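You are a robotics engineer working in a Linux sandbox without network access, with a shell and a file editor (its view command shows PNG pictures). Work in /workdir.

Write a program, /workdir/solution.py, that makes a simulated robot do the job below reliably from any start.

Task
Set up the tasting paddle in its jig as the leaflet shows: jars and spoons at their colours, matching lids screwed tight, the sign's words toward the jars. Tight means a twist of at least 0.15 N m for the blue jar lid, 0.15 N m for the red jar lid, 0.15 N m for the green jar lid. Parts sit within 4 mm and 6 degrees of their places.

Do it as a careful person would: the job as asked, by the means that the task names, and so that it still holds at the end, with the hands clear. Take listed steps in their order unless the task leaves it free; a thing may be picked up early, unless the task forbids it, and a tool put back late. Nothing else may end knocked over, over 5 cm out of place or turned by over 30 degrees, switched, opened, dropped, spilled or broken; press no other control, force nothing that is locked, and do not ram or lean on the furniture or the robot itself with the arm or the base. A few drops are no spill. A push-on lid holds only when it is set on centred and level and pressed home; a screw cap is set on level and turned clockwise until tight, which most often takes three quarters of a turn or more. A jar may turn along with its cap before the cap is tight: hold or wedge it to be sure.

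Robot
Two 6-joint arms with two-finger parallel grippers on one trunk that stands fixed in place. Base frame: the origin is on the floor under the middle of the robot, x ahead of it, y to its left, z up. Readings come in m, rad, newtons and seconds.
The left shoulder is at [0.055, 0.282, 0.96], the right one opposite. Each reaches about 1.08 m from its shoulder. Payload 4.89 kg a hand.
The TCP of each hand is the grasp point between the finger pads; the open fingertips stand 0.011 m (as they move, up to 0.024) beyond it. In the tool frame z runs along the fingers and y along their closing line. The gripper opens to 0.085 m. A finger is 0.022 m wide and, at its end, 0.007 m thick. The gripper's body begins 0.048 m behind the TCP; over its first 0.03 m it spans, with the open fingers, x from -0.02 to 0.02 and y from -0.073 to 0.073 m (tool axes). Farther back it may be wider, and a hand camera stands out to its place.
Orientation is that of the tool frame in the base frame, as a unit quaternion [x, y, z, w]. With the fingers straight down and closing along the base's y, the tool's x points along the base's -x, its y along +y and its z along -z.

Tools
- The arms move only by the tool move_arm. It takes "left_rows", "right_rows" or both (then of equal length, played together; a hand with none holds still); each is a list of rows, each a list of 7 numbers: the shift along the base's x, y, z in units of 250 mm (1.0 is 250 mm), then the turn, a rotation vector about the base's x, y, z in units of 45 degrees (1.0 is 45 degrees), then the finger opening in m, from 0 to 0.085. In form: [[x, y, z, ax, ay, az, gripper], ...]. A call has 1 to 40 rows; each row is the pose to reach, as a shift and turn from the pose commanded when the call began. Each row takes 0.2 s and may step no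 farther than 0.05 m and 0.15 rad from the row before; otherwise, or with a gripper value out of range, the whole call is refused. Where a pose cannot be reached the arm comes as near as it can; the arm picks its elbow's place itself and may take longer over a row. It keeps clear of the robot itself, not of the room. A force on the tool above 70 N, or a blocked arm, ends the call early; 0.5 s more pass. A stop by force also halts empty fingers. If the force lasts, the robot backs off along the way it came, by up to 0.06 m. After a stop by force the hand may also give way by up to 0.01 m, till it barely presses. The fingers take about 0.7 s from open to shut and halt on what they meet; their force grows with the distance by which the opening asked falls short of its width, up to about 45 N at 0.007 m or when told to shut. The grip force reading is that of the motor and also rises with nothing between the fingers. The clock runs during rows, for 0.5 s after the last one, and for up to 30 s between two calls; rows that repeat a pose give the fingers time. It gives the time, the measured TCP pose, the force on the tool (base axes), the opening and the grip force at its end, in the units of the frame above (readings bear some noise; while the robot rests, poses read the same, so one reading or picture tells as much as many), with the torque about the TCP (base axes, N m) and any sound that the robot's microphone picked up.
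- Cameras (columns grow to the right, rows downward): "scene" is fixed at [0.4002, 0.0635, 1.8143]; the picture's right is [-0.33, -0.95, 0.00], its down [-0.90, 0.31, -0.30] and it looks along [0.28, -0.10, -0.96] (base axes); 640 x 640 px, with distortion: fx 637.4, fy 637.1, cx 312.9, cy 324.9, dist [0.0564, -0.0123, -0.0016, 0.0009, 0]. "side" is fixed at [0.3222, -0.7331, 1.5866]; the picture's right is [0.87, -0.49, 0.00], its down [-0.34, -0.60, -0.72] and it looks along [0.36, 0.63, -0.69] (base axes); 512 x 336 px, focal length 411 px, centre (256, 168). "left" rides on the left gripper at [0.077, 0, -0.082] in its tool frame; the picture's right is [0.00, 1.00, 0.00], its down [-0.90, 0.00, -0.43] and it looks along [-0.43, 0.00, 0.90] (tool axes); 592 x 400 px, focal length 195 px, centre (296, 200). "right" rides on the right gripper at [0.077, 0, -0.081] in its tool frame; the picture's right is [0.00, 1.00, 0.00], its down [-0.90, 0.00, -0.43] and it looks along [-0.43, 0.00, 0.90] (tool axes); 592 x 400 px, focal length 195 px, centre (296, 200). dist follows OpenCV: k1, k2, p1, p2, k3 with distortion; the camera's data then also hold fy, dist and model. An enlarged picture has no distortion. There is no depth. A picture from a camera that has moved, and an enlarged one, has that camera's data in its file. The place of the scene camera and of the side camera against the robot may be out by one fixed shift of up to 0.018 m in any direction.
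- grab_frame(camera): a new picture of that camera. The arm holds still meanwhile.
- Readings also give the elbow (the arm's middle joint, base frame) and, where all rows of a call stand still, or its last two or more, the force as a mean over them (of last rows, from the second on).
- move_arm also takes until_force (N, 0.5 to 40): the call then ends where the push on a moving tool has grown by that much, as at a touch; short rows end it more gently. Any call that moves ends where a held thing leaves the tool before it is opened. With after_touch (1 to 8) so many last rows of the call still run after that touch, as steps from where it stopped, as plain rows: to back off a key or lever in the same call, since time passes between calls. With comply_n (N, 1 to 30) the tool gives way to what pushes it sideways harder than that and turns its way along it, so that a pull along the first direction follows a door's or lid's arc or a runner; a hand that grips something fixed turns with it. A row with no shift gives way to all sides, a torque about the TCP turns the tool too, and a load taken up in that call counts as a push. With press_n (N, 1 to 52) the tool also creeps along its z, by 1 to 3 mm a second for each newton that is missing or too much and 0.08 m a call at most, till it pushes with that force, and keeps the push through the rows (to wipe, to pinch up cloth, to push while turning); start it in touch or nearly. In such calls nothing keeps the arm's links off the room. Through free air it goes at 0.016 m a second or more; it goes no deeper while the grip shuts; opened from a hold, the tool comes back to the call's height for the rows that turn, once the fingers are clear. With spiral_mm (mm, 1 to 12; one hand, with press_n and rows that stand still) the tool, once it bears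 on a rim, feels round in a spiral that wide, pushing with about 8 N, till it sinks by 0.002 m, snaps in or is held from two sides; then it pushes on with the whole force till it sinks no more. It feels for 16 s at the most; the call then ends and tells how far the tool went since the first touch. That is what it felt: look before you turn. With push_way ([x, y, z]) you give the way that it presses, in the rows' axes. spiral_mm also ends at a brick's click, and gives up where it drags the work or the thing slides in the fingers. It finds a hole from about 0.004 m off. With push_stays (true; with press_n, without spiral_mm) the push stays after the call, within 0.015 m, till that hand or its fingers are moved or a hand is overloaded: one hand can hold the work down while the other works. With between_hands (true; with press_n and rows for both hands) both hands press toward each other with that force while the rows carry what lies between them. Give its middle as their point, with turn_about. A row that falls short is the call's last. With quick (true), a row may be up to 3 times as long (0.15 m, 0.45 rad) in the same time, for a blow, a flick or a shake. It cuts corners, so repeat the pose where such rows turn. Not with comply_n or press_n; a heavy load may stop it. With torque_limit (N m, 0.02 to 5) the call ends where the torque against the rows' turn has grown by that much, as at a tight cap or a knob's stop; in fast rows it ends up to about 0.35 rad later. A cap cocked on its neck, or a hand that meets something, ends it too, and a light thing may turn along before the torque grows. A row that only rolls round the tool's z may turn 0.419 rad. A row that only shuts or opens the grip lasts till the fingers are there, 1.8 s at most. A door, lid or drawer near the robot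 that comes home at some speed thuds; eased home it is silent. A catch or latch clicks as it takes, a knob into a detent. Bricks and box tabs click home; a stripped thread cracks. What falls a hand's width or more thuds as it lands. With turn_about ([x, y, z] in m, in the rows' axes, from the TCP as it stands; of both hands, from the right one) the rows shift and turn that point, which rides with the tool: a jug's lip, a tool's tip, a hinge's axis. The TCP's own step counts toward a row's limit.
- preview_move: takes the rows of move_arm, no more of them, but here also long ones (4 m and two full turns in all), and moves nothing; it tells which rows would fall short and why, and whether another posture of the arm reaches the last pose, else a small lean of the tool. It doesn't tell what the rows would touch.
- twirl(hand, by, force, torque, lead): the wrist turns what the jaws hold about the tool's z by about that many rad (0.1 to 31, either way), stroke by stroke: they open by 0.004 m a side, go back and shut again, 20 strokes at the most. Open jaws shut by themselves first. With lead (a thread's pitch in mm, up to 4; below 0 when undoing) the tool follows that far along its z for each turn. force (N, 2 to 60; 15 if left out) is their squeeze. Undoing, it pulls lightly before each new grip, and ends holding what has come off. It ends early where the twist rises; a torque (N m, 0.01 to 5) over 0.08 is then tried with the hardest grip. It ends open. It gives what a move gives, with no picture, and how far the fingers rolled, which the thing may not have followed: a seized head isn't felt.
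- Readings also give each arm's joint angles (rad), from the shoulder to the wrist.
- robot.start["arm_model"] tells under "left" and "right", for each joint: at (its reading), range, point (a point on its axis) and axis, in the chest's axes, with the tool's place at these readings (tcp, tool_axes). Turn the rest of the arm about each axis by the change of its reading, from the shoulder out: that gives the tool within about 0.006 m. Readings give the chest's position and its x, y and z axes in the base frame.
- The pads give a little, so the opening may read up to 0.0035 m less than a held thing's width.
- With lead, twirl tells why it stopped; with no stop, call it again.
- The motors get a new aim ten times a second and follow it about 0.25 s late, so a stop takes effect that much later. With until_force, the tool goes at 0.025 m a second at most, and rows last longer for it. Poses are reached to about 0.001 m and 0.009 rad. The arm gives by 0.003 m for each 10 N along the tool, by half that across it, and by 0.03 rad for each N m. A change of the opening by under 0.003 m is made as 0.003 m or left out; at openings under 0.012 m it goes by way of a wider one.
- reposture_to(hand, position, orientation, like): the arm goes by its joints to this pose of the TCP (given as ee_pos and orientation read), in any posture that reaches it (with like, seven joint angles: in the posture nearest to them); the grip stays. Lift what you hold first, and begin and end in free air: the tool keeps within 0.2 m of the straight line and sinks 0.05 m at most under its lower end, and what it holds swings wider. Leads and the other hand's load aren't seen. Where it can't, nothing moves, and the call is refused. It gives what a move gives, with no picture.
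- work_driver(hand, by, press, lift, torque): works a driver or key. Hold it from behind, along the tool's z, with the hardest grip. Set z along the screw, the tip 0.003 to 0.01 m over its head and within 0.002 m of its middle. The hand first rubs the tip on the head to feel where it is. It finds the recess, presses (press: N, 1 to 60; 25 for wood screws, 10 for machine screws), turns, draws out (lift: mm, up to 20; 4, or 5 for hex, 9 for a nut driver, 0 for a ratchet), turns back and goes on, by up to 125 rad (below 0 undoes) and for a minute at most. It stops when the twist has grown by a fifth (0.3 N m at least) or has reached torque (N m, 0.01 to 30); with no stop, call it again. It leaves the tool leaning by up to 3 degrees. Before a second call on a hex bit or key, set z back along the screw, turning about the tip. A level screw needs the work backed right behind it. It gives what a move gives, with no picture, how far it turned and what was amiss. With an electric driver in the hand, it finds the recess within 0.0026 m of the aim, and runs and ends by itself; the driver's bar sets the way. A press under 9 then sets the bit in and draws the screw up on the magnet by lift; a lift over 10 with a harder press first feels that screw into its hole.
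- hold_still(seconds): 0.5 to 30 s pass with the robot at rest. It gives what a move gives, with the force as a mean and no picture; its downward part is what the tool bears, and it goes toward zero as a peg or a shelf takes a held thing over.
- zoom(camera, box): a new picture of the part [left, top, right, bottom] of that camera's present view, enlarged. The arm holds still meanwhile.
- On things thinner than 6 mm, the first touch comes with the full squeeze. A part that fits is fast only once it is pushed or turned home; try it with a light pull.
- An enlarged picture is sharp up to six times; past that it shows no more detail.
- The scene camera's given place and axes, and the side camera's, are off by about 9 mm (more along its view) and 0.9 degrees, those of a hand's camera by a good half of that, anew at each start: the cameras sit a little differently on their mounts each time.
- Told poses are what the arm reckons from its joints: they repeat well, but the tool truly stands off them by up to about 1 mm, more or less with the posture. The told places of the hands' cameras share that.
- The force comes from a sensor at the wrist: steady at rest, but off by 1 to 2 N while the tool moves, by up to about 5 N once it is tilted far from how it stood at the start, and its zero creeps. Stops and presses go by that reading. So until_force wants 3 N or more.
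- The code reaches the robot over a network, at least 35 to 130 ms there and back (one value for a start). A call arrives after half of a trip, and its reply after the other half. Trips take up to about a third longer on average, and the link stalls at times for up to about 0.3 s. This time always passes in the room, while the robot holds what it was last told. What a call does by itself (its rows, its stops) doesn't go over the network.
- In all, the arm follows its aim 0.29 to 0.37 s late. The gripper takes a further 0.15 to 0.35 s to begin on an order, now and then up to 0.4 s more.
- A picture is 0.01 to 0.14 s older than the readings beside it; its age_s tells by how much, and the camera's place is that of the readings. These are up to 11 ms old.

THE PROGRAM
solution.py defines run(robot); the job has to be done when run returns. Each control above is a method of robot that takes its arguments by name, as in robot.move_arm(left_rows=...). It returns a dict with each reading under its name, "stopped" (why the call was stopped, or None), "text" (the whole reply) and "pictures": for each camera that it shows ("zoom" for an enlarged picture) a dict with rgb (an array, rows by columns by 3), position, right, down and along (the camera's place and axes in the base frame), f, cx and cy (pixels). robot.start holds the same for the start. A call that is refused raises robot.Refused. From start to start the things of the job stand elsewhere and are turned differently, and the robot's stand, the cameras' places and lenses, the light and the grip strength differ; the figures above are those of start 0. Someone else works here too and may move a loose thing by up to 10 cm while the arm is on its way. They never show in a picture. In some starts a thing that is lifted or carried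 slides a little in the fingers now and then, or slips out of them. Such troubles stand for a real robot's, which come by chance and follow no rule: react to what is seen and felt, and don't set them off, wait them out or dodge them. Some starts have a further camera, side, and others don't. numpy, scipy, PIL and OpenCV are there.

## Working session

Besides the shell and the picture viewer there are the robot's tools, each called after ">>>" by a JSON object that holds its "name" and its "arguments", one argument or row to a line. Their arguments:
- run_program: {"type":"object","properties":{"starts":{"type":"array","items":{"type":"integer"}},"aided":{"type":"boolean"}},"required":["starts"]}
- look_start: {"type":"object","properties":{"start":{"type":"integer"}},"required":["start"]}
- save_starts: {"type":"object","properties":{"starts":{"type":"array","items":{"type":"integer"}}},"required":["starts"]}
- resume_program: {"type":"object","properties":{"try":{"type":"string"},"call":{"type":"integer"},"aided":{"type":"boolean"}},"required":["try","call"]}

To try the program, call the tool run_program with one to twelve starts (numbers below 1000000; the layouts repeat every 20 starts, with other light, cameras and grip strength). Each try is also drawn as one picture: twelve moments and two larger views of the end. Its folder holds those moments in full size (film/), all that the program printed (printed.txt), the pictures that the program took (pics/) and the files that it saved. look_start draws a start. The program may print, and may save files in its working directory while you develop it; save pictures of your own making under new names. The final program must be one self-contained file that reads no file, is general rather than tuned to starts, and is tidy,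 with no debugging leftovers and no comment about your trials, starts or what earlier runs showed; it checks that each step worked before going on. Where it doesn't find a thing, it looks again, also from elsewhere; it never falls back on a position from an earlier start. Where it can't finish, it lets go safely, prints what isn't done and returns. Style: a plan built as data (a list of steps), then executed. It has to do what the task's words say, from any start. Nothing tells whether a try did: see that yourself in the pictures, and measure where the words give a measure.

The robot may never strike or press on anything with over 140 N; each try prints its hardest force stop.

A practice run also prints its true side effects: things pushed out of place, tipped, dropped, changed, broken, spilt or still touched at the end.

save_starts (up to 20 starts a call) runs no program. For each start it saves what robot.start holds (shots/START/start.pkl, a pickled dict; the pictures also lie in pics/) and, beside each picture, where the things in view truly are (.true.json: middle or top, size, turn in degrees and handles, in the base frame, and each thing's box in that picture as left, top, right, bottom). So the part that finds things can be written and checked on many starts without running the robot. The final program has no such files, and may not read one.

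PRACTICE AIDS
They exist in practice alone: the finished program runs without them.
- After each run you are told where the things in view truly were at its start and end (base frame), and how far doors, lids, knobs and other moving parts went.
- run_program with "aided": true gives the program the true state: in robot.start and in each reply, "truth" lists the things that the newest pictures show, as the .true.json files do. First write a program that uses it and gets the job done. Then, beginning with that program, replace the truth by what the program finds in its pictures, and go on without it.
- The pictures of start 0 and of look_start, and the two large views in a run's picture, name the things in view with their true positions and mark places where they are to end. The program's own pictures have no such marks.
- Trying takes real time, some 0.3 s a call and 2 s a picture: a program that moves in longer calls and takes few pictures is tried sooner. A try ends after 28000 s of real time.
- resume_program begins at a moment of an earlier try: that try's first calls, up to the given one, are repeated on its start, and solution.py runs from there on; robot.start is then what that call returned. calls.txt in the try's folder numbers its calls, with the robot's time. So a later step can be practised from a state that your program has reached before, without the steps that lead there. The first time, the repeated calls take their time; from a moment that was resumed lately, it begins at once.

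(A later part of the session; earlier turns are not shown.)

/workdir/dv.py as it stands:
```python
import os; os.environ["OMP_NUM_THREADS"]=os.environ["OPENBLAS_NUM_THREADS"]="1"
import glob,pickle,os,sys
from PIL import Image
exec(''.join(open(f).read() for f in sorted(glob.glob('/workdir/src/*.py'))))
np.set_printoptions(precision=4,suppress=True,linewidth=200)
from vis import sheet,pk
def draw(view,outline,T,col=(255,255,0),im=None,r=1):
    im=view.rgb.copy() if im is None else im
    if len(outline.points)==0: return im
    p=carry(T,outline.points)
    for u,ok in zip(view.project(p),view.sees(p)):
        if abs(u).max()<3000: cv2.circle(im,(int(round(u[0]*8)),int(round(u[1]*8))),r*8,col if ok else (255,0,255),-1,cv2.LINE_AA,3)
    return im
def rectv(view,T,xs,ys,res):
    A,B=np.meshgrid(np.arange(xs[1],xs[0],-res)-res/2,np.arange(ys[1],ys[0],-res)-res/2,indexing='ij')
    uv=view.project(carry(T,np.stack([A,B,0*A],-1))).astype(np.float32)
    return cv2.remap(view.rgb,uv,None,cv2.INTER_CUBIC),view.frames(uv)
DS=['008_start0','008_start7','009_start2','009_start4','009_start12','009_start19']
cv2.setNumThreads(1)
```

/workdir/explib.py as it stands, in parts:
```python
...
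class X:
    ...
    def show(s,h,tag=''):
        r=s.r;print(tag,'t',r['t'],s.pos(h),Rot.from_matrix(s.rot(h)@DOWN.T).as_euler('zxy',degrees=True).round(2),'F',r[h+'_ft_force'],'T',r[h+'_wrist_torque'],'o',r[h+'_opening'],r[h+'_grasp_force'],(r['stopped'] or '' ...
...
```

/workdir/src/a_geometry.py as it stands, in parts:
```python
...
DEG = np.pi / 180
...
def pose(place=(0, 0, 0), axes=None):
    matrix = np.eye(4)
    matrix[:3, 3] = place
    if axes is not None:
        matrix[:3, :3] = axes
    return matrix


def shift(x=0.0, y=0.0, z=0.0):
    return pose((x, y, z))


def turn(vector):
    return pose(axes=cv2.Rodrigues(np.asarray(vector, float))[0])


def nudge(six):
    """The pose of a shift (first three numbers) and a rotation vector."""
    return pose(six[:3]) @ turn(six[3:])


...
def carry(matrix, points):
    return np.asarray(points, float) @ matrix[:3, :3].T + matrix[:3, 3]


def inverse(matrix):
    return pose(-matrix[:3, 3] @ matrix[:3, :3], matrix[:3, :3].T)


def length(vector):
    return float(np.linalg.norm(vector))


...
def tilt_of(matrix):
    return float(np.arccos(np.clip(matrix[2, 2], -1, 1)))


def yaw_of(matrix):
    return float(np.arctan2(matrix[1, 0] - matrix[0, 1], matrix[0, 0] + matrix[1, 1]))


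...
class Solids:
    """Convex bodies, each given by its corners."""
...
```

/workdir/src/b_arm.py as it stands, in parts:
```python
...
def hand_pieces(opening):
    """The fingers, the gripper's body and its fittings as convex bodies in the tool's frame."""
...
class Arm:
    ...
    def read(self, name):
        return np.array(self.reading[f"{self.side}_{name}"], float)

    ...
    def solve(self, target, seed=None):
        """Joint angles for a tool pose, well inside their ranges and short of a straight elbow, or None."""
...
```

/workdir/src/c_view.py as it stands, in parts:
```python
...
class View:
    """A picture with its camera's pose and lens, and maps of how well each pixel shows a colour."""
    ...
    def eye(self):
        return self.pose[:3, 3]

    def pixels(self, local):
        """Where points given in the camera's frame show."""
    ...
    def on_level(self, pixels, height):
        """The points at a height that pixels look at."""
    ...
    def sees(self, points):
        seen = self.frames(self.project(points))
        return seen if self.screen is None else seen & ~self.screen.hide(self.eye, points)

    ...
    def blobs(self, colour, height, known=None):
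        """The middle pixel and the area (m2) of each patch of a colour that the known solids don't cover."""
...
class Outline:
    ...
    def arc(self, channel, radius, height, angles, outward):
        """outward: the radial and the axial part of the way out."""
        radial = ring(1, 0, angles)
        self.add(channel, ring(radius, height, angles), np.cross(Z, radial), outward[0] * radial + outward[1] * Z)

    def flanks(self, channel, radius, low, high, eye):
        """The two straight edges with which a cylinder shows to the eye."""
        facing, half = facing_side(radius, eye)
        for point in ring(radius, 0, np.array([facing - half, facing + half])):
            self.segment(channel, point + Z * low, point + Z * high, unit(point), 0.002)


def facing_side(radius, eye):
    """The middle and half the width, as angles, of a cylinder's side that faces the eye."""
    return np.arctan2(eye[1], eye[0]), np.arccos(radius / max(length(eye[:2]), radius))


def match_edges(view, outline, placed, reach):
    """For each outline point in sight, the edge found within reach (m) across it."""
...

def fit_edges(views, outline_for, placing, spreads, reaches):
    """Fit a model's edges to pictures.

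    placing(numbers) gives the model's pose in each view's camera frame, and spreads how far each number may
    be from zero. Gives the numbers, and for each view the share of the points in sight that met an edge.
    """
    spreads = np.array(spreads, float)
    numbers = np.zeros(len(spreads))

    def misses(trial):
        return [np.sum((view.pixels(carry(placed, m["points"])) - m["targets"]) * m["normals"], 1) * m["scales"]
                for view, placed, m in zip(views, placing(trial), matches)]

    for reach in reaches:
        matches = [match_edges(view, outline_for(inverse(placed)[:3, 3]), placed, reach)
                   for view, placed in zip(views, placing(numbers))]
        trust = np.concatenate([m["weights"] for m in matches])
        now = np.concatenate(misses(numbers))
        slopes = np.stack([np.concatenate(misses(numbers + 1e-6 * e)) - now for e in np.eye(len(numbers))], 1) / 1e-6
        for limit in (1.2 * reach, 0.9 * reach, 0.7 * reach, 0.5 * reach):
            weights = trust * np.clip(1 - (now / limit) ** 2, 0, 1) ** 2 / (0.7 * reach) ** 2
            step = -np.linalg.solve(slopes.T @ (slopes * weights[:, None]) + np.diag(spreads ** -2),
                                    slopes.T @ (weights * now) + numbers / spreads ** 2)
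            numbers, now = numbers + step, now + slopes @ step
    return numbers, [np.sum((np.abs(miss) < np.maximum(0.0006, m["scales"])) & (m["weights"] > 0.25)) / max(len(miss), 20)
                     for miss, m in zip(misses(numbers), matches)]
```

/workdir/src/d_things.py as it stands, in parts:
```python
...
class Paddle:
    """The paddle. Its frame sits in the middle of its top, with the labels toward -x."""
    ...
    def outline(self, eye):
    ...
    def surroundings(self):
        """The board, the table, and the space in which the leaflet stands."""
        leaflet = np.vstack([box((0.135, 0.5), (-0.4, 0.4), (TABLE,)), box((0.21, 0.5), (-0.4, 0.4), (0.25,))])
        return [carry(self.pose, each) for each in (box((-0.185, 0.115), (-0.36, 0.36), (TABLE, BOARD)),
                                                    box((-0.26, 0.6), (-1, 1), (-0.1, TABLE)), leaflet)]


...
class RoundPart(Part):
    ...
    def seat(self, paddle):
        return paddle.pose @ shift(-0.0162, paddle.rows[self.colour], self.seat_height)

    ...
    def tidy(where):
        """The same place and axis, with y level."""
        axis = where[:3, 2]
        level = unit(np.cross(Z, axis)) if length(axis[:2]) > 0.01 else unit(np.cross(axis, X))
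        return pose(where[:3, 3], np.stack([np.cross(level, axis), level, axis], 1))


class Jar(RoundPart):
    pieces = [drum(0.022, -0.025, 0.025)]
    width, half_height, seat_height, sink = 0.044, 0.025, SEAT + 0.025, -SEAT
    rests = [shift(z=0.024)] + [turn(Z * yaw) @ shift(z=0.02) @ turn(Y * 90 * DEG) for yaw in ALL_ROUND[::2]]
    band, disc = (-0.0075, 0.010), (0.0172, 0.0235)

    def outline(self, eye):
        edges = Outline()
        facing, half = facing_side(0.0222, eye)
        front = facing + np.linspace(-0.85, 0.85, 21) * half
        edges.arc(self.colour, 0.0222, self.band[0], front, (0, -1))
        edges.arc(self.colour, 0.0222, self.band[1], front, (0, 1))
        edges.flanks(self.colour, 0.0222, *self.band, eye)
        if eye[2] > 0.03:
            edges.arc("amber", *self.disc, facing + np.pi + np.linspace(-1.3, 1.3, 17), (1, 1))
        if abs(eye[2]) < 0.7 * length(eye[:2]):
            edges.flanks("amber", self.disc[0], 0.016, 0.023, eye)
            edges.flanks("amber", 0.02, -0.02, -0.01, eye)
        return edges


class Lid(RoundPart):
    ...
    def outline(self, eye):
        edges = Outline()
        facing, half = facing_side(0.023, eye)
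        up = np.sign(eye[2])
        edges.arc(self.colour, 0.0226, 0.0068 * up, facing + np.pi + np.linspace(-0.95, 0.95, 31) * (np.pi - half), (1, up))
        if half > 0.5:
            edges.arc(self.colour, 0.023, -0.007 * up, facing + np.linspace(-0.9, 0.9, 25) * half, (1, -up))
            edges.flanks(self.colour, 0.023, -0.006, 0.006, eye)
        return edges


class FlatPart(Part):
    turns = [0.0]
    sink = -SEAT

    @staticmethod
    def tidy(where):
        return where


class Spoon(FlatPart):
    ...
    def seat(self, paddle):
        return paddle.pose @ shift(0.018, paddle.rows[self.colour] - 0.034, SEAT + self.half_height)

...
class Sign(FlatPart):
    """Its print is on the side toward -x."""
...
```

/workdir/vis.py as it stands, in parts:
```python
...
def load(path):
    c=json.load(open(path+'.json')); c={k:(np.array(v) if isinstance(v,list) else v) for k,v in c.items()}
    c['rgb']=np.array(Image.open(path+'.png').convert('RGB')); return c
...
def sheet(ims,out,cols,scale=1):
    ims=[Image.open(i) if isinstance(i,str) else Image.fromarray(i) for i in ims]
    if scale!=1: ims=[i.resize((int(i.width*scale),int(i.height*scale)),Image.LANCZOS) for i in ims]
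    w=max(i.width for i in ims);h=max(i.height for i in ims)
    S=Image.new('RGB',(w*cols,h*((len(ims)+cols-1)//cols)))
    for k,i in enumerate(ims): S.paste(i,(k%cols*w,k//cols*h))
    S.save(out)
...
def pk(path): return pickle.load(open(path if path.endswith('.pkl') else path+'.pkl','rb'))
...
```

```bash
cd /workdir && cat > src/e_bench.py <<'EOF'


# ---------------------------------------------------------------- what stands where

COARSE, FINE = (0.009, 0.007, 0.005), (0.004, 0.003, 0.002, 0.0014, 0.001)
GOOD_FIT = 0.6


def fit_pose(model, views, guess, spreads, reaches, frame=None):
    """A thing's pose near a guess, and how well it fits in each view. The spreads are along the frame's axes."""
    frame = pose(guess[:3, 3]) if frame is None else frame
    befores, after = [inverse(view.pose) @ frame for view in views], inverse(frame) @ guess

    def placing(numbers):
        moved = nudge(numbers) @ after
        return [before @ moved for before in befores]

    numbers, shares = fit_edges(views, model.outline, placing, spreads, reaches)
    return frame @ nudge(numbers) @ after, shares


class Bench:
    """The paddle, the loose parts and what the pictures tell of them."""

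    def __init__(self, paddle):
        self.paddle = paddle
        self.parts = {part.name: part for part in
                      [kind(colour) for kind in (Lid, Spoon) for colour in COLOUR_LEVELS] + [Sign()] +
                      [Jar(colour) for colour in COLOUR_LEVELS]}
        self.holders = {}

    def bodies(self, *left_out):
        """Whatever stands on the board or the table."""
        bodies = list(self.holders.values()) + ([] if self.paddle in left_out else self.paddle.bodies())
        for part in self.parts.values():
            if part.pose is not None and part not in left_out:
                bodies += part.bodies()
        return bodies

    def obstacles(self, *left_out):
        return Solids(self.paddle.surroundings() + self.bodies(*left_out))

    def screen(self, views, *left_out):
        """Tell the views what may hide a thing in them."""
        for view in views:
            view.screen = Solids(view.hands + self.bodies(*left_out))

    def in_work_area(self, point):
        x, y, z = carry(inverse(self.paddle.pose), point)
        return -0.32 < x < 0.17 and abs(y) < 0.6 and TABLE - 0.01 < z < 0.1

    def shown(self, part, view, where):
        """The share of a part's outline that the view would show."""
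        points = part.outline(carry(inverse(where), view.eye)).points
        return view.sees(carry(where, points)).mean() if len(points) else 0.0

    def settle(self, part, where):
        """Note where a part is, and the holder in which it must be standing."""
        part.pose = part.tidy(where)
        away = length((where[:3, 3] - part.seat(self.paddle)[:3, 3])[:2]) > 0.1
        if part.holder is not None and tilt_of(where) < 10 * DEG and away:
            self.holders[part.name] = carry(pose(where[:3, 3]) @ turn(Z * yaw_of(where)), part.holder)

    def fit_resting(self, part, views, guesses):
        """The best fit from several guesses, and its quality."""
        spreads = (0.02, 0.02, 0.004) + ((0.25, 0.25, 0.25) if part.holder is None else (0.04, 0.04, 0.2))
        fits = [(guess, [0]) for guess in guesses]
        for reaches, kept in ((COARSE, 4), (FINE, 1)):
            fits = [fit_pose(part, views, guess, spreads, reaches) for guess, _ in fits]
            fits = sorted(fits, key=lambda fit: -np.mean(fit[1]))[:kept] if reaches is FINE or len(fits) > 20 else fits
        return fits[0][0], float(np.mean(fits[0][1]))

    def guesses(self, part, view, pixel):
        """The ways in which a part could be resting to show as a patch around a pixel."""
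        for rest in part.rests:
            where = self.paddle.pose @ shift(z=BOARD) @ rest
            where[:3, 3] = view.on_level(pixel, where[2, 3])
            edges = part.outline(carry(inverse(where), view.eye))
            if len(edges.points):
                middle = carry(where, edges.points[edges.channels == part.colour].mean(0))
                where[:3, 3] += view.on_level(pixel, middle[2]) - middle
                if self.in_work_area(where[:3, 3]):
                    yield where
EOF
cat > t6.py <<'EOF'
from dv import *
import time
CAL=pickle.load(open('tmp/cal.pkl','rb'))
TN={'jar':'%s sample jar','lid':'%s jar lid','spoon':'%s tasting spoon'}
def tname(p): return 'tasting sign' if p.name=='sign' else TN[p.name.split()[1]]%p.colour
def mkview(p,M):
    v=View(p,M);v.hands=[carry(p['goal'],b) for b in hand_pieces(.085)[:5]];return v
if __name__=='__main__':
  ims=[]
  for d in DS:
    for s in('left','right'):
        M,Pw=CAL[d,s];B=Bench(Paddle(Pw,('blue','red','green')));p=pk(f'runs/{d}/overz_{s}');v=mkview(p,M);im=v.rgb.copy()
        t0=time.time()
        for c in COLOUR_LEVELS:
            for px,area in v.blobs(c,Pw[2,3],Solids(B.bodies())):
                out=[]
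                for part in B.parts.values():
                    if part.colour!=c: continue
                    B.screen([v],part);G=list(B.guesses(part,v,px))
                    if not G: continue
                    T,q=B.fit_resting(part,[v],G);out.append((q,part,T,B.shown(part,v,T)))
                if not out: continue
                out.sort(key=lambda o:-o[0]);q,part,T,sh=out[0];tr=p['truth'][tname(part)]
                print(d,s,c,px.round(),int(area*1e6),[(o[1].name.split()[-1],round(o[0],2)) for o in out],round(sh,2),((T[:3,3]-tr['centre'])*1e3).round(1),round(tilt_of(T)/DEG),tr['tilt'])
                draw(v,part.outline(carry(inverse(T),v.eye)),T,im=im)
        ims.append(im);print('t',round(time.time()-t0,1))
  sheet(ims,'tmp/a.png',4,.66)
EOF
python t6.py
```

```text
008_start0 left blue [241. 273.] 242 [('jar', 0.65), ('spoon', 0.19), ('lid', 0.09)] 1.0 [ 0.7 -1.5 -0.2] 4 0
008_start0 left red [348. 375.] 3860 [('sign', 1.0), ('spoon', 0.49), ('jar', 0.42), ('lid', 0.41)] 0.65 [ 8.4 -2.9 -3.6] 0 2
008_start0 left red [381. 132.] 69 [('jar', 0.66), ('spoon', 0.18), ('sign', 0.08), ('lid', 0.07)] 1.0 [ 3.3 -0.2 -4.5] 3 0
t 2.8
008_start0 right blue [483. 148.] 1594 [('lid', 0.9), ('jar', 0.57), ('spoon', 0.24)] 1.0 [-0.5  3.4 -6.8] 3 0
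008_start0 right blue [185. 352.] 1102 [('spoon', 0.59), ('jar', 0.43), ('lid', 0.09)] 1.0 [ 82.4   2.3 -48.8] 90 2
008_start0 right red [262. 125.] 1532 [('lid', 0.71), ('jar', 0.6), ('spoon', 0.17), ('sign', 0.08)] 1.0 [-1.3  0.  -6.1] 2 0
008_start0 right red [309. 375.] 942 [('spoon', 0.73), ('sign', 0.38), ('jar', 0.33), ('lid', 0.09)] 0.64 [18.9  8.2 -2.1] 0 2
008_start0 right green [361. 251.] 1397 [('lid', 0.88), ('jar', 0.5), ('spoon', 0.24)] 1.0 [  5.    4.7 -11.5] 5 0
008_start0 right green [249. 366.] 1080 [('spoon', 0.66), ('jar', 0.42), ('lid', 0.16)] 0.81 [19.5  5.  -2.6] 0 2
t 4.4
008_start7 left blue [268. 229.] 263 [('jar', 0.66), ('spoon', 0.18), ('lid', 0.1)] 1.0 [ 2.9  1.2 -1.5] 4 0
008_start7 left red [352. 378.] 3805 [('sign', 1.0), ('spoon', 0.44), ('jar', 0.44), ('lid', 0.43)] 0.6 [ 5.5  0.3 -0.3] 0 2
008_start7 left red [432. 175.] 300 [('jar', 0.77), ('spoon', 0.19), ('lid', 0.1), ('sign', 0.08)] 1.0 [0.6 1.8 2.3] 13 13
t 2.4
008_start7 right blue [409. 121.] 1534 [('lid', 0.81), ('jar', 0.6), ('spoon', 0.28)] 1.0 [ -0.    4.8 -11.3] 8 20
008_start7 right blue [193. 359.] 1022 [('spoon', 0.56), ('jar', 0.37), ('lid', 0.03)] 1.0 [ 86.3   3.9 -48.4] 90 2
008_start7 right red [195. 250.] 1352 [('lid', 0.9), ('jar', 0.52), ('spoon', 0.16), ('sign', 0.13)] 1.0 [  7.1  -0.6 -11.2] 5 0
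008_start7 right red [315. 378.] 708 [('spoon', 0.86), ('sign', 0.47), ('jar', 0.39), ('lid', 0.16)] 0.8 [ 65.8  28.2 -47.4] 88 2
008_start7 right green [318. 281.] 1315 [('lid', 0.85), ('jar', 0.45), ('spoon', 0.16)] 1.0 [  7.9   4.5 -12.3] 6 0
008_start7 right green [257. 373.] 987 [('spoon', 0.61), ('jar', 0.36), ('lid', 0.24)] 0.88 [ 85.7  21.1 -47.9] 90 2
t 4.1
009_start2 left blue [258. 211.] 95 [('jar', 0.71), ('spoon', 0.17), ('lid', 0.12)] 1.0 [ 2.4 -0.9 -2.5] 4 0
009_start2 left red [359. 373.] 3814 [('sign', 1.0), ('spoon', 0.51), ('lid', 0.47), ('jar', 0.43)] 0.73 [10.1 -2.3 -4.3] 2 2
009_start2 left red [363. 300.] 251 [('jar', 0.73), ('spoon', 0.27), ('sign', 0.16), ('lid', 0.12)] 1.0 [-0.9 -0.1  5.7] 1 0
009_start2 left green [199.  40.] 558 [('jar', 0.7), ('spoon', 0.3), ('lid', 0.24)] 0.93 [-5.3  2.4  4.2] 96 90
t 3.1
009_start2 right blue [472. 225.] 1494 [('lid', 0.88), ('jar', 0.48), ('spoon', 0.16)] 1.0 [  3.2   7.1 -10.1] 5 0
009_start2 right blue [194. 352.] 995 [('spoon', 0.56), ('jar', 0.42), ('lid', 0.09)] 1.0 [ 81.3   3.4 -47.2] 91 2
009_start2 right red [224. 254.] 1350 [('lid', 0.87), ('jar', 0.52), ('sign', 0.38), ('spoon', 0.15)] 1.0 [  7.    0.1 -10. ] 5 0
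009_start2 right red [315. 376.] 853 [('spoon', 0.73), ('sign', 0.46), ('jar', 0.32), ('lid', 0.3)] 0.96 [ 65.7  27.9 -47.8] 88 2
009_start2 right green [379. 213.] 1416 [('lid', 0.82), ('jar', 0.55), ('spoon', 0.27)] 1.0 [  4.1   4.4 -10.5] 6 0
009_start2 right green [257. 366.] 957 [('spoon', 0.69), ('jar', 0.37), ('lid', 0.29)] 1.0 [ 81.1  19.8 -47.6] 90 2
t 4.3
009_start4 left blue [256. 204.] 117 [('jar', 0.61), ('spoon', 0.14), ('lid', 0.1)] 1.0 [ 0.6 -1.9 -4. ] 4 0
009_start4 left red [356. 377.] 3914 [('sign', 1.0), ('spoon', 0.49), ('lid', 0.44), ('jar', 0.42)] 0.63 [ 7.1 -2.9 -3.6] 0 2
009_start4 left red [391. 251.] 328 [('jar', 0.83), ('spoon', 0.14), ('sign', 0.08), ('lid', 0.07)] 1.0 [ 2.8 -0.4 -3.6] 3 0
t 2.3
009_start4 right blue [442. 183.] 1599 [('lid', 0.87), ('jar', 0.53), ('spoon', 0.09)] 1.0 [ 4.3  4.  -6.3] 5 0
009_start4 right blue [193. 352.] 1150 [('spoon', 0.6), ('jar', 0.38), ('lid', 0.07)] 1.0 [ 85.6   3.3 -45.6] 91 2
009_start4 right red [195. 175.] 1506 [('lid', 0.88), ('jar', 0.57), ('spoon', 0.1), ('sign', 0.1)] 1.0 [ 5.5 -0.7 -5.4] 5 0
009_start4 right red [316. 375.] 936 [('spoon', 0.87), ('sign', 0.41), ('jar', 0.35), ('lid', 0.1)] 0.62 [23.9  9.6 -0.7] 0 2
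009_start4 right green [339. 227.] 1429 [('lid', 0.85), ('jar', 0.53), ('spoon', 0.22)] 1.0 [ 7.2  3.1 -8.1] 5 0
009_start4 right green [257. 366.] 1081 [('spoon', 0.65), ('jar', 0.35), ('lid', 0.15)] 1.0 [ 84.8  20.4 -45.1] 90 2
t 4.2
009_start12 left blue [254. 252.] 244 [('jar', 0.74), ('spoon', 0.23), ('lid', 0.09)] 1.0 [ 2.6 -1.3 -0.3] 3 0
009_start12 left red [352. 376.] 3670 [('sign', 1.0), ('spoon', 0.48), ('lid', 0.46), ('jar', 0.42)] 0.63 [ 9.6 -2.6 -2.5] 0 2
t 1.4
009_start12 right blue [447. 192.] 1578 [('lid', 0.87), ('jar', 0.53), ('spoon', 0.13)] 1.0 [ 3.   5.8 -8.3] 4 0
009_start12 right blue [200. 351.] 1099 [('spoon', 0.59), ('jar', 0.37), ('lid', 0.07)] 1.0 [ 86.2   5.7 -47. ] 90 2
009_start12 right red [236. 248.] 1373 [('lid', 0.94), ('jar', 0.55), ('spoon', 0.16), ('sign', 0.15)] 1.0 [ 7.7  1.7 -8.6] 4 0
009_start12 right red [321. 375.] 953 [('spoon', 0.64), ('sign', 0.4), ('jar', 0.33), ('lid', 0.09)] 0.64 [21.3 10.4 -0.5] 1 2
009_start12 right green [355. 249.] 1428 [('lid', 0.87), ('jar', 0.48), ('spoon', 0.11)] 1.0 [ 6.8  5.4 -9.9] 5 0
009_start12 right green [263. 365.] 1078 [('spoon', 0.68), ('jar', 0.38), ('lid', 0.31)] 1.0 [ 84.9  22.8 -46.5] 90 2
t 4.3
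009_start19 left blue [160. 197.] 144 [('jar', 0.64), ('spoon', 0.19), ('lid', 0.1)] 1.0 [ 3.4 -3.6 -5. ] 6 0
009_start19 left red [340. 375.] 3637 [('sign', 1.0), ('lid', 0.46), ('spoon', 0.45), ('jar', 0.42)] 0.64 [ 9.7 -4.1 -3.5] 1 2
009_start19 left red [402. 201.] 351 [('jar', 0.73), ('lid', 0.35), ('spoon', 0.19), ('sign', 0.13)] 1.0 [ 2.2 -0.8  0.1] 23 23
t 2.7
009_start19 right blue [474. 133.] 1587 [('lid', 0.63), ('jar', 0.53), ('spoon', 0.27)] 1.0 [ 1.9  3.3 -2.8] 8 21
009_start19 right blue [189. 353.] 1096 [('spoon', 0.63), ('jar', 0.38), ('lid', 0.03)] 1.0 [ 89.4   3.2 -46.1] 90 2
009_start19 right red [251. 225.] 1387 [('lid', 0.88), ('jar', 0.55), ('spoon', 0.17), ('sign', 0.1)] 1.0 [ 7.5  1.3 -8.6] 5 0
009_start19 right red [314. 375.] 851 [('spoon', 0.74), ('sign', 0.39), ('jar', 0.34), ('lid', 0.08)] 0.89 [ 68.7  28.5 -45.8] 87 2
009_start19 right green [362. 265.] 1352 [('lid', 0.85), ('jar', 0.43), ('spoon', 0.25)] 1.0 [  9.2   5.9 -10.5] 5 0
009_start19 right green [254. 368.] 1037 [('spoon', 0.68), ('jar', 0.4), ('lid', 0.34)] 1.0 [ 89.3  21.3 -46.3] 90 2
t 4.4
```

View /workdir/tmp/a.png

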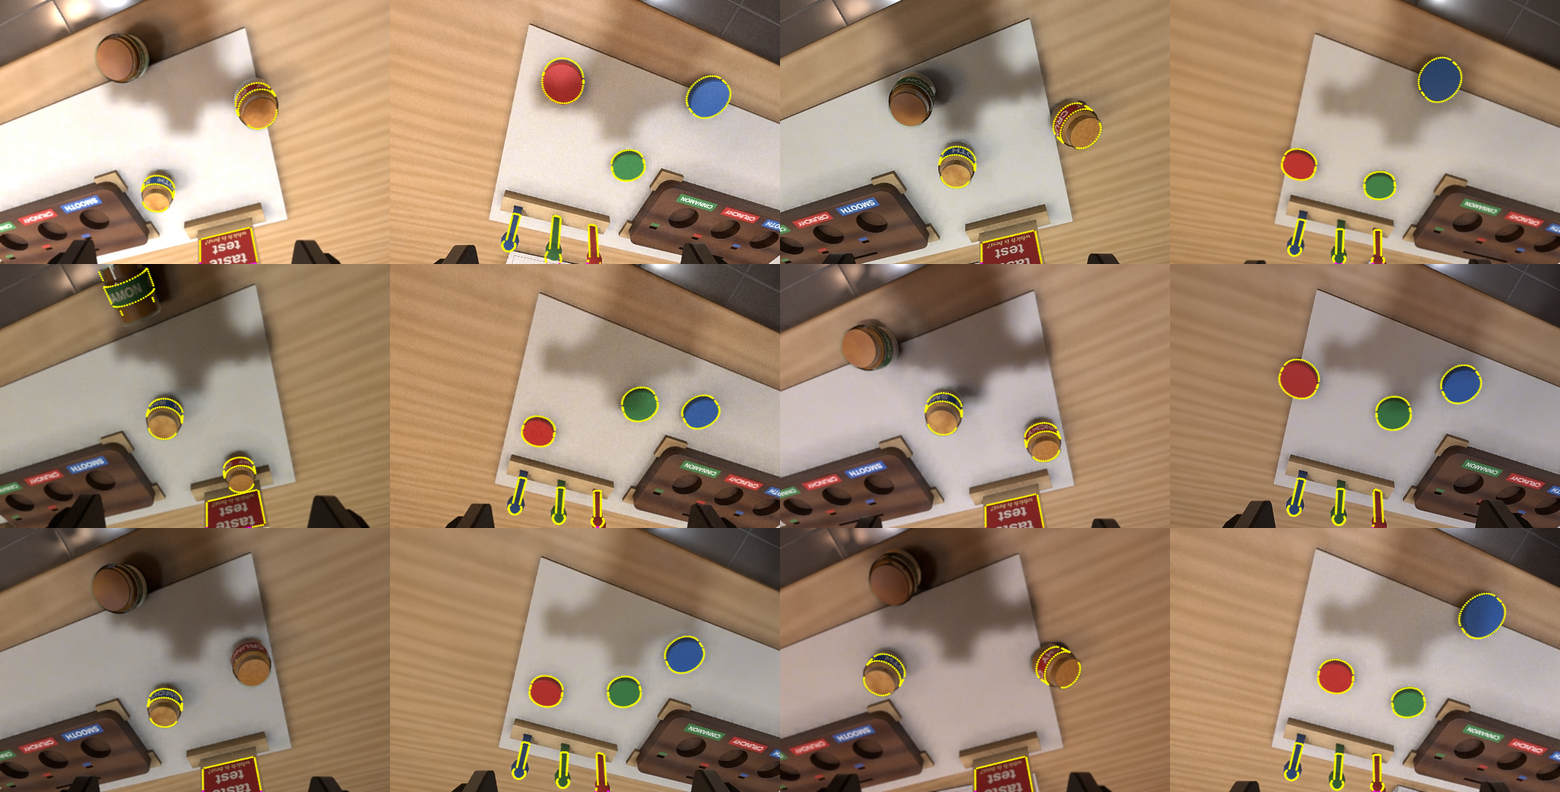

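```bash
cd /workdir && cat > t7.py <<'EOF'
from t6 import *
from scipy.optimize import least_squares
def parts_resid(part,vs,T,groups,reach):
    out=[]
    for v in vs:
        P=inverse(v.pose)@T;o=part.outline(inverse(P)[:3,3]);m=match_edges(v,o,P,reach)
        r=lambda pts:np.sum((v.pixels(carry(P,pts))-m['targets'])*m['normals'],1)*m['scales']
        rad=m['points']*[1,1,0];R=np.linalg.norm(rad,axis=1);rad/=R[:,None];r0=r(m['points'])
        g=np.array([groups(a,b) for a,b in zip(R,m['points'][:,2])])
        out.append(np.stack([g,r0,(r(m['points']+1e-4*rad)-r0)/1e-4,(r(m['points']+1e-4*Z)-r0)/1e-4,m['weights']],1))
    return np.vstack(out)
for kind,K,side in(('lid',Lid,'right'),('jar',Jar,'left')):
  data=[]
  for d in DS:
    for c in('blue','red','green'):
        ps=[pk(f) for f in sorted(glob.glob(f'runs/{d}/{kind}_{c}*.pkl'))];part=K(c);t=ps[0]['truth'][tname(part)]
        if t['tilt'] or len(ps)<2: continue
        M,Pw=CAL[d,side];vs=[View(p,M) for p in ps];T0=pose(t['centre']);T0[2,3]+=Pw[2,3]-.774
        T,sh=fit_pose(part,vs,T0,[.003,.003,1e-6,1e-6,1e-6,1e-6],[.003,.002,.001])
        if kind=='lid': gr=lambda r,z:0 if z>.0065 else 1 if z<-.0065 else 2
        else: gr=lambda r,z:3 if r<.021 else 0 if abs(z-Jar.band[1])<1e-6 else 1 if abs(z-Jar.band[0])<1e-6 else 2
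        D=parts_resid(part,vs,T,gr,.002);data.append(D)
        print(d,c,((T[:3,3]-T0[:3,3])*1e3).round(1),np.round(sh,2),[round(np.median(D[(D[:,0]==k)&(D[:,4]>.5),1])*-1e3,2) for k in range(3 if kind=='lid' else 4)])
  D=np.vstack(data)
  for k in range(4):
    g,r0,jr,jz,w=D[D[:,0]==k].T
    if len(g): print(kind,k,'dr,dz',least_squares(lambda x:w*(r0+jr*x[0]+jz*x[1])*1e3,[0,0],loss='cauchy',f_scale=.3).x*1e3)
EOF
python t7.py
```

```text
008_start0 blue [-1.5 -0.4 -0. ] [0.71 0.79] [np.float64(-0.67), np.float64(-0.05), np.float64(-0.41)]
008_start0 red [-1.5 -0.   0. ] [0.68 0.69] [np.float64(-0.78), np.float64(-0.07), np.float64(-0.36)]
008_start0 green [-1.3 -0.3 -0. ] [0.57 0.59] [np.float64(-0.94), np.float64(-0.02), np.float64(-0.42)]
008_start7 red [-1.3  0.  -0. ] [0.68 0.66] [np.float64(-0.8), np.float64(-0.03), np.float64(-0.37)]
008_start7 green [-1.4  0.2  0. ] [0.59 0.56] [np.float64(-0.9), np.float64(-0.04), np.float64(-0.45)]
009_start2 blue [-1.1 -0.3  0. ] [0.66 0.69] [np.float64(-0.84), np.float64(-0.05), np.float64(-0.37)]
009_start2 red [-1.1 -0.1  0. ] [0.84 0.72] [np.float64(-0.7), np.float64(-0.11), np.float64(-0.4)]
009_start2 green [-1.2 -0.3 -0. ] [0.57 0.57] [np.float64(-0.89), np.float64(-0.03), np.float64(-0.36)]
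009_start4 blue [ 1.2  0.1 -0. ] [0.72 0.72] [np.float64(-0.82), np.float64(-0.02), np.float64(-0.39)]
009_start4 red [ 1.2 -0.3 -0. ] [0.65 0.71] [np.float64(-0.85), np.float64(0.09), np.float64(-0.41)]
009_start4 green [ 1.1  0.1 -0. ] [0.59 0.62] [np.float64(-0.98), np.float64(0.02), np.float64(-0.35)]
009_start12 blue [ 0.2  1.1 -0. ] [0.66 0.68] [np.float64(-0.86), np.float64(0.05), np.float64(-0.36)]
009_start12 red [0. 1. 0.] [0.68 0.68] [np.float64(-0.77), np.float64(-0.06), np.float64(-0.41)]
009_start12 green [0.2 0.9 0. ] [0.6  0.63] [np.float64(-0.85), np.float64(-0.08), np.float64(-0.44)]
009_start19 red [0.7 0.7 0. ] [0.9  0.69] [np.float64(-0.62), np.float64(-0.16), np.float64(-0.42)]
009_start19 green [0.8 0.7 0. ] [0.59 0.59] [np.float64(-0.87), np.float64(-0.07), np.float64(-0.45)]
lid 0 dr,dz [ 0.0753 -1.7401]
lid 1 dr,dz [-0.1569 -0.2949]
lid 2 dr,dz [   -0.3871 -6000.0001]
008_start0 blue [ 0.5 -0.4 -0. ] [0.58 0.88] [np.float64(0.39), np.float64(-0.14), np.float64(-0.83), np.float64(-0.06)]
008_start0 red [ 0.3 -0.2 -0. ] [0.73 0.94] [np.float64(-0.52), np.float64(-0.04), np.float64(-0.12), np.float64(-0.06)]
008_start7 blue [ 0.4  1.9 -0. ] [0.77 0.82] [np.float64(-0.52), np.float64(-0.03), np.float64(-0.32), np.float64(-0.16)]
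008_start7 green [ 0.4  1.7 -0. ] [0.61 0.87] [np.float64(-0.39), np.float64(-0.06), np.float64(-0.8), np.float64(-0.1)]
009_start2 blue [ 0.5  0.8 -0. ] [0.57 0.87] [np.float64(-0.37), np.float64(-0.12), np.float64(-0.33), np.float64(-0.05)]
009_start2 red [0.6 0.6 0. ] [0.7  0.91] [np.float64(-0.56), np.float64(-0.04), np.float64(0.06), np.float64(0.1)]
009_start4 blue [-1.4  0.3 -0. ] [0.81 0.84] [np.float64(-0.35), np.float64(-0.22), np.float64(-0.8), np.float64(-0.1)]
009_start4 red [-1.3  0.3 -0. ] [0.86 0.91] [np.float64(-0.38), np.float64(-0.16), np.float64(-0.14), np.float64(-0.14)]
009_start12 blue [ 1.2 -0.5 -0. ] [0.71 0.84] [np.float64(-0.51), np.float64(-0.03), np.float64(-0.28), np.float64(-0.04)]
009_start12 red [ 1.3 -0.4 -0. ] [0.9  0.94] [np.float64(-0.37), np.float64(-0.13), np.float64(-0.22), np.float64(-0.07)]
009_start19 blue [ 0.1 -0.8 -0. ] [0.58 0.77] [np.float64(-0.42), np.float64(-0.24), np.float64(-0.74), np.float64(-0.16)]
009_start19 green [-0.2 -0.2 -0. ] [0.64 0.84] [np.float64(-0.4), np.float64(-0.16), np.float64(-0.49), np.float64(-0.16)]
jar 0 dr,dz [ 0.0627 -0.9977]
jar 1 dr,dz [-0.0252  0.2353]
jar 2 dr,dz [-4.7464e-01  4.7592e+12]
jar 3 dr,dz [ 0.2077 -0.5053]
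```

```bash
cd /workdir && python - <<'EOF'
s=open('src/d_things.py').read()
s=s.replace("band, disc = (-0.0075, 0.010), (0.0172, 0.0235)","band, disc = (-0.0074, 0.0092), (0.0173, 0.0232)").replace("0.0222","0.022")
a=s.index("        facing, half = facing_side(0.023, eye)");b=s.index("class FlatPart")
s=s[:a]+'''        facing, half = facing_side(0.0227, eye)
        top = (0.0227, 0.0052) if length(eye[:2]) < eye[2] else (0.021, 0.007)
        edges.arc(self.colour, *top, facing + np.pi + np.linspace(-0.7, 0.7, 23) * (np.pi - half), (1, 1))
        edges.arc(self.colour, 0.0227, 0.0052, facing + np.pi + np.array([-0.95, -0.87, 0.87, 0.95]) * (np.pi - half), (1, 1))
        if half > 0.5:
            edges.arc(self.colour, 0.0227, -0.0071, facing + np.linspace(-0.9, 0.9, 25) * half, (1, -1))
            edges.flanks(self.colour, 0.0227, -0.007, 0.005, eye)
        return edges


'''+s[b:]
open('src/d_things.py','w').write(s)
s=open('src/c_view.py').read()
a=s.index("def fit_edges")
s=s[:a]+'''def fit_edges(views, outline_for, placing, spreads, reaches):
    """Fit a model's edges to pictures, in each of which all edges may also lie a little too far out or in.

    placing(numbers) gives the model's pose in each view's camera frame, and spreads how far each number may
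    be from zero. Gives the numbers, and for each view the share of the points in sight that met an edge.
    """
    count = len(spreads)
    spreads = np.r_[spreads, [0.0002] * len(views)]
    numbers = np.zeros(len(spreads))

    def misses(trial):
        return [np.sum((view.pixels(carry(placed, m["points"])) - m["targets"]) * m["normals"], 1) * m["scales"] + swell
                for view, placed, m, swell in zip(views, placing(trial[:count]), matches, trial[count:])]

    for reach in reaches:
        matches = [match_edges(view, outline_for(inverse(placed)[:3, 3]), placed, reach)
                   for view, placed in zip(views, placing(numbers[:count]))]
        trust = np.concatenate([m["weights"] for m in matches])
        now = np.concatenate(misses(numbers))
        slopes = np.stack([np.concatenate(misses(numbers + 1e-6 * e)) - now for e in np.eye(len(numbers))], 1) / 1e-6
        for limit in (1.2 * reach, 0.9 * reach, 0.7 * reach, 0.5 * reach):
            weights = trust * np.clip(1 - (now / limit) ** 2, 0, 1) ** 2 / (0.7 * reach) ** 2
            step = -np.linalg.solve(slopes.T @ (slopes * weights[:, None]) + np.diag(spreads ** -2),
                                    slopes.T @ (weights * now) + numbers / spreads ** 2)
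            numbers, now = numbers + step, now + slopes @ step
    met = [(np.abs(miss) < np.maximum(0.0006, m["scales"])) & (m["weights"] > 0.25) for miss, m in zip(misses(numbers), matches)]
    return numbers[:count], [each.sum() / max(len(each), 20) for each in met]
'''
open('src/c_view.py','w').write(s)
EOF
cat > t8.py <<'EOF'
from t6 import *
for kind,K,side in(('lid',Lid,'right'),('jar',Jar,'left')):
  ims=[]
  for d in DS:
    for c in('blue','red','green'):
        ps=[pk(f) for f in sorted(glob.glob(f'runs/{d}/{kind}_{c}*.pkl'))];part=K(c);t=ps[0]['truth'][tname(part)]
        M,Pw=CAL[d,side];vs=[mkview(p,M) for p in ps];B=Bench(Paddle(Pw,('blue','red','green')));B.screen(vs,part)
        bl=vs[0].blobs(c,Pw[2,3],Solids(B.bodies()))
        if not bl: print(d,c,'no blob');continue
        px=min(bl,key=lambda b:length(b[0]-vs[0].size/2)-b[1]*1e5)[0]
        t0=time.time();T,q=B.fit_resting(part,vs,list(B.guesses(part,vs[0],px)))
        T,sh=fit_pose(part,vs,T,[.005]*3+[.1]*3,FINE)
        print(d,kind,c,len(vs),[int(b[1]*1e6) for b in bl],((T[:3,3]-t['centre'])*1e3).round(1),round(q,2),np.round(sh,2),round(tilt_of(T)/DEG,1),t['tilt'],round(time.time()-t0,2))
        if kind=='jar': ims.append(draw(vs[0],part.outline(carry(inverse(T),vs[0].eye)),T,r=2)[:,96:496])
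sheet(ims,'tmp/a.png',6,.6)
EOF
python t8.py
```

```text
008_start0 lid blue 2 [1291] [-1.5 -0.4 -1.2] 0.95 [0.92 0.97] 1.2 0 0.07
008_start0 lid red 2 [1336] [-1.6 -0.1 -1.1] 0.98 [0.98 0.97] 0.3 0 0.06
008_start0 lid green 2 [1310] [-1.3 -0.3 -1.4] 0.88 [0.91 0.86] 0.7 0 0.07
008_start7 lid blue 2 [1290] [-2.  -1.9  0.6] 0.76 [0.75 0.78] 14.1 20 0.07
008_start7 lid red 2 [1303] [-1.5 -0.  -0.9] 0.97 [0.97 0.97] 0.5 0 0.09
008_start7 lid green 2 [1302] [-1.5  0.1 -0.9] 0.89 [0.91 0.88] 0.6 0 0.07
009_start2 lid blue 2 [1309] [-1.3 -0.3  0.1] 0.97 [0.95 0.98] 0.3 0 0.06
009_start2 lid red 2 [1344] [-1.3 -0.1  0.1] 0.97 [0.97 0.97] 0.6 0 0.07
009_start2 lid green 2 [1306] [-1.3 -0.3 -0.2] 0.88 [0.89 0.88] 0.6 0 0.12
009_start4 lid blue 2 [1346] [ 3.5 -0.6  2.5] 0.59 [0.44 0.72] 17.3 0 0.07
009_start4 lid red 2 [1349] [ 1.4 -0.3  0.4] 0.98 [0.97 1.  ] 1.0 0 0.07
009_start4 lid green 2 [1317] [1.2 0.1 0.5] 0.91 [0.91 0.92] 0.6 0 0.07
009_start12 lid blue 2 [1337] [0.3 1.2 0. ] 0.95 [0.92 0.97] 0.6 0 0.07
009_start12 lid red 2 [1346] [-0.1  0.9  0.5] 0.97 [0.97 0.97] 0.7 0 0.07
009_start12 lid green 2 [1332] [0.1 0.9 0.5] 0.94 [0.92 0.94] 0.7 0 0.07
009_start19 lid blue 2 [1312] [ 0.  -0.8  1.9] 0.81 [0.78 0.86] 17.3 21 0.07
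009_start19 lid red 2 [1335] [0.5 0.7 1.2] 0.97 [0.97 0.97] 0.7 0 0.07
009_start19 lid green 2 [1300] [0.6 0.6 1. ] 0.91 [0.92 0.89] 0.6 0 0.06
008_start0 jar blue 2 [275] [ 0.6 -0.3 -0.2] 0.7 [0.68 0.69] 5.1 0 0.57
008_start0 jar red 2 [307] [ 0.6 -0.3  0. ] 0.9 [0.85 0.95] 1.3 0 0.63
008_start0 jar green 2 [149] [5.7 7.9 5.6] 0.23 [0.17 0.29] 29.6 13 0.58
008_start7 jar blue 2 [290] [0.6 1.8 1. ] 0.86 [0.91 0.81] 1.3 0 0.58
008_start7 jar red 2 [175] [0.4 2.  1. ] 0.88 [0.85 0.92] 12.8 13 0.58
008_start7 jar green 2 [298] [0.8 1.7 0.9] 0.84 [0.85 0.83] 1.4 0 0.59
009_start2 jar blue 2 [258] [ 0.8  0.8 -0.1] 0.73 [0.69 0.79] 6.1 0 0.61
009_start2 jar red 2 [836, 285] [0.6 0.6 1.1] 0.81 [0.83 0.8 ] 2.3 0 0.55
009_start2 jar green 2 [654] [-0.6  0.4 -0.3] 0.85 [0.82 0.87] 88.2 90 0.6
009_start4 jar blue 2 [307] [-1.3  0.3  0.4] 0.84 [0.84 0.84] 1.0 0 0.62
009_start4 jar red 2 [326] [-0.9  0.1  0. ] 0.89 [0.89 0.89] 1.4 0 0.59
009_start4 jar green 2 [157] [-4.8  8.   4.2] 0.25 [0.19 0.28] 109.1 19 0.58
009_start12 jar blue 2 [302] [ 1.5 -0.5  0.7] 0.78 [0.75 0.76] 5.4 0 0.59
009_start12 jar red 2 [319] [ 1.4 -0.4  1.6] 0.91 [0.91 0.92] 0.9 0 0.57
009_start12 jar green 2 [152] [-2.4 17.8  3.8] 0.23 [0.26 0.19] 61.5 14 0.54
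009_start19 jar blue 2 [254] [ 0.8 -0.7 -0. ] 0.71 [0.75 0.69] 5.8 0 0.54
009_start19 jar red 2 [135] [1.1 0.2 0.6] 0.57 [0.67 0.67] 17.9 23 0.54
009_start19 jar green 2 [172] [ 0.3 -0.2  0.7] 0.77 [0.77 0.8 ] 1.1 0 0.51
```

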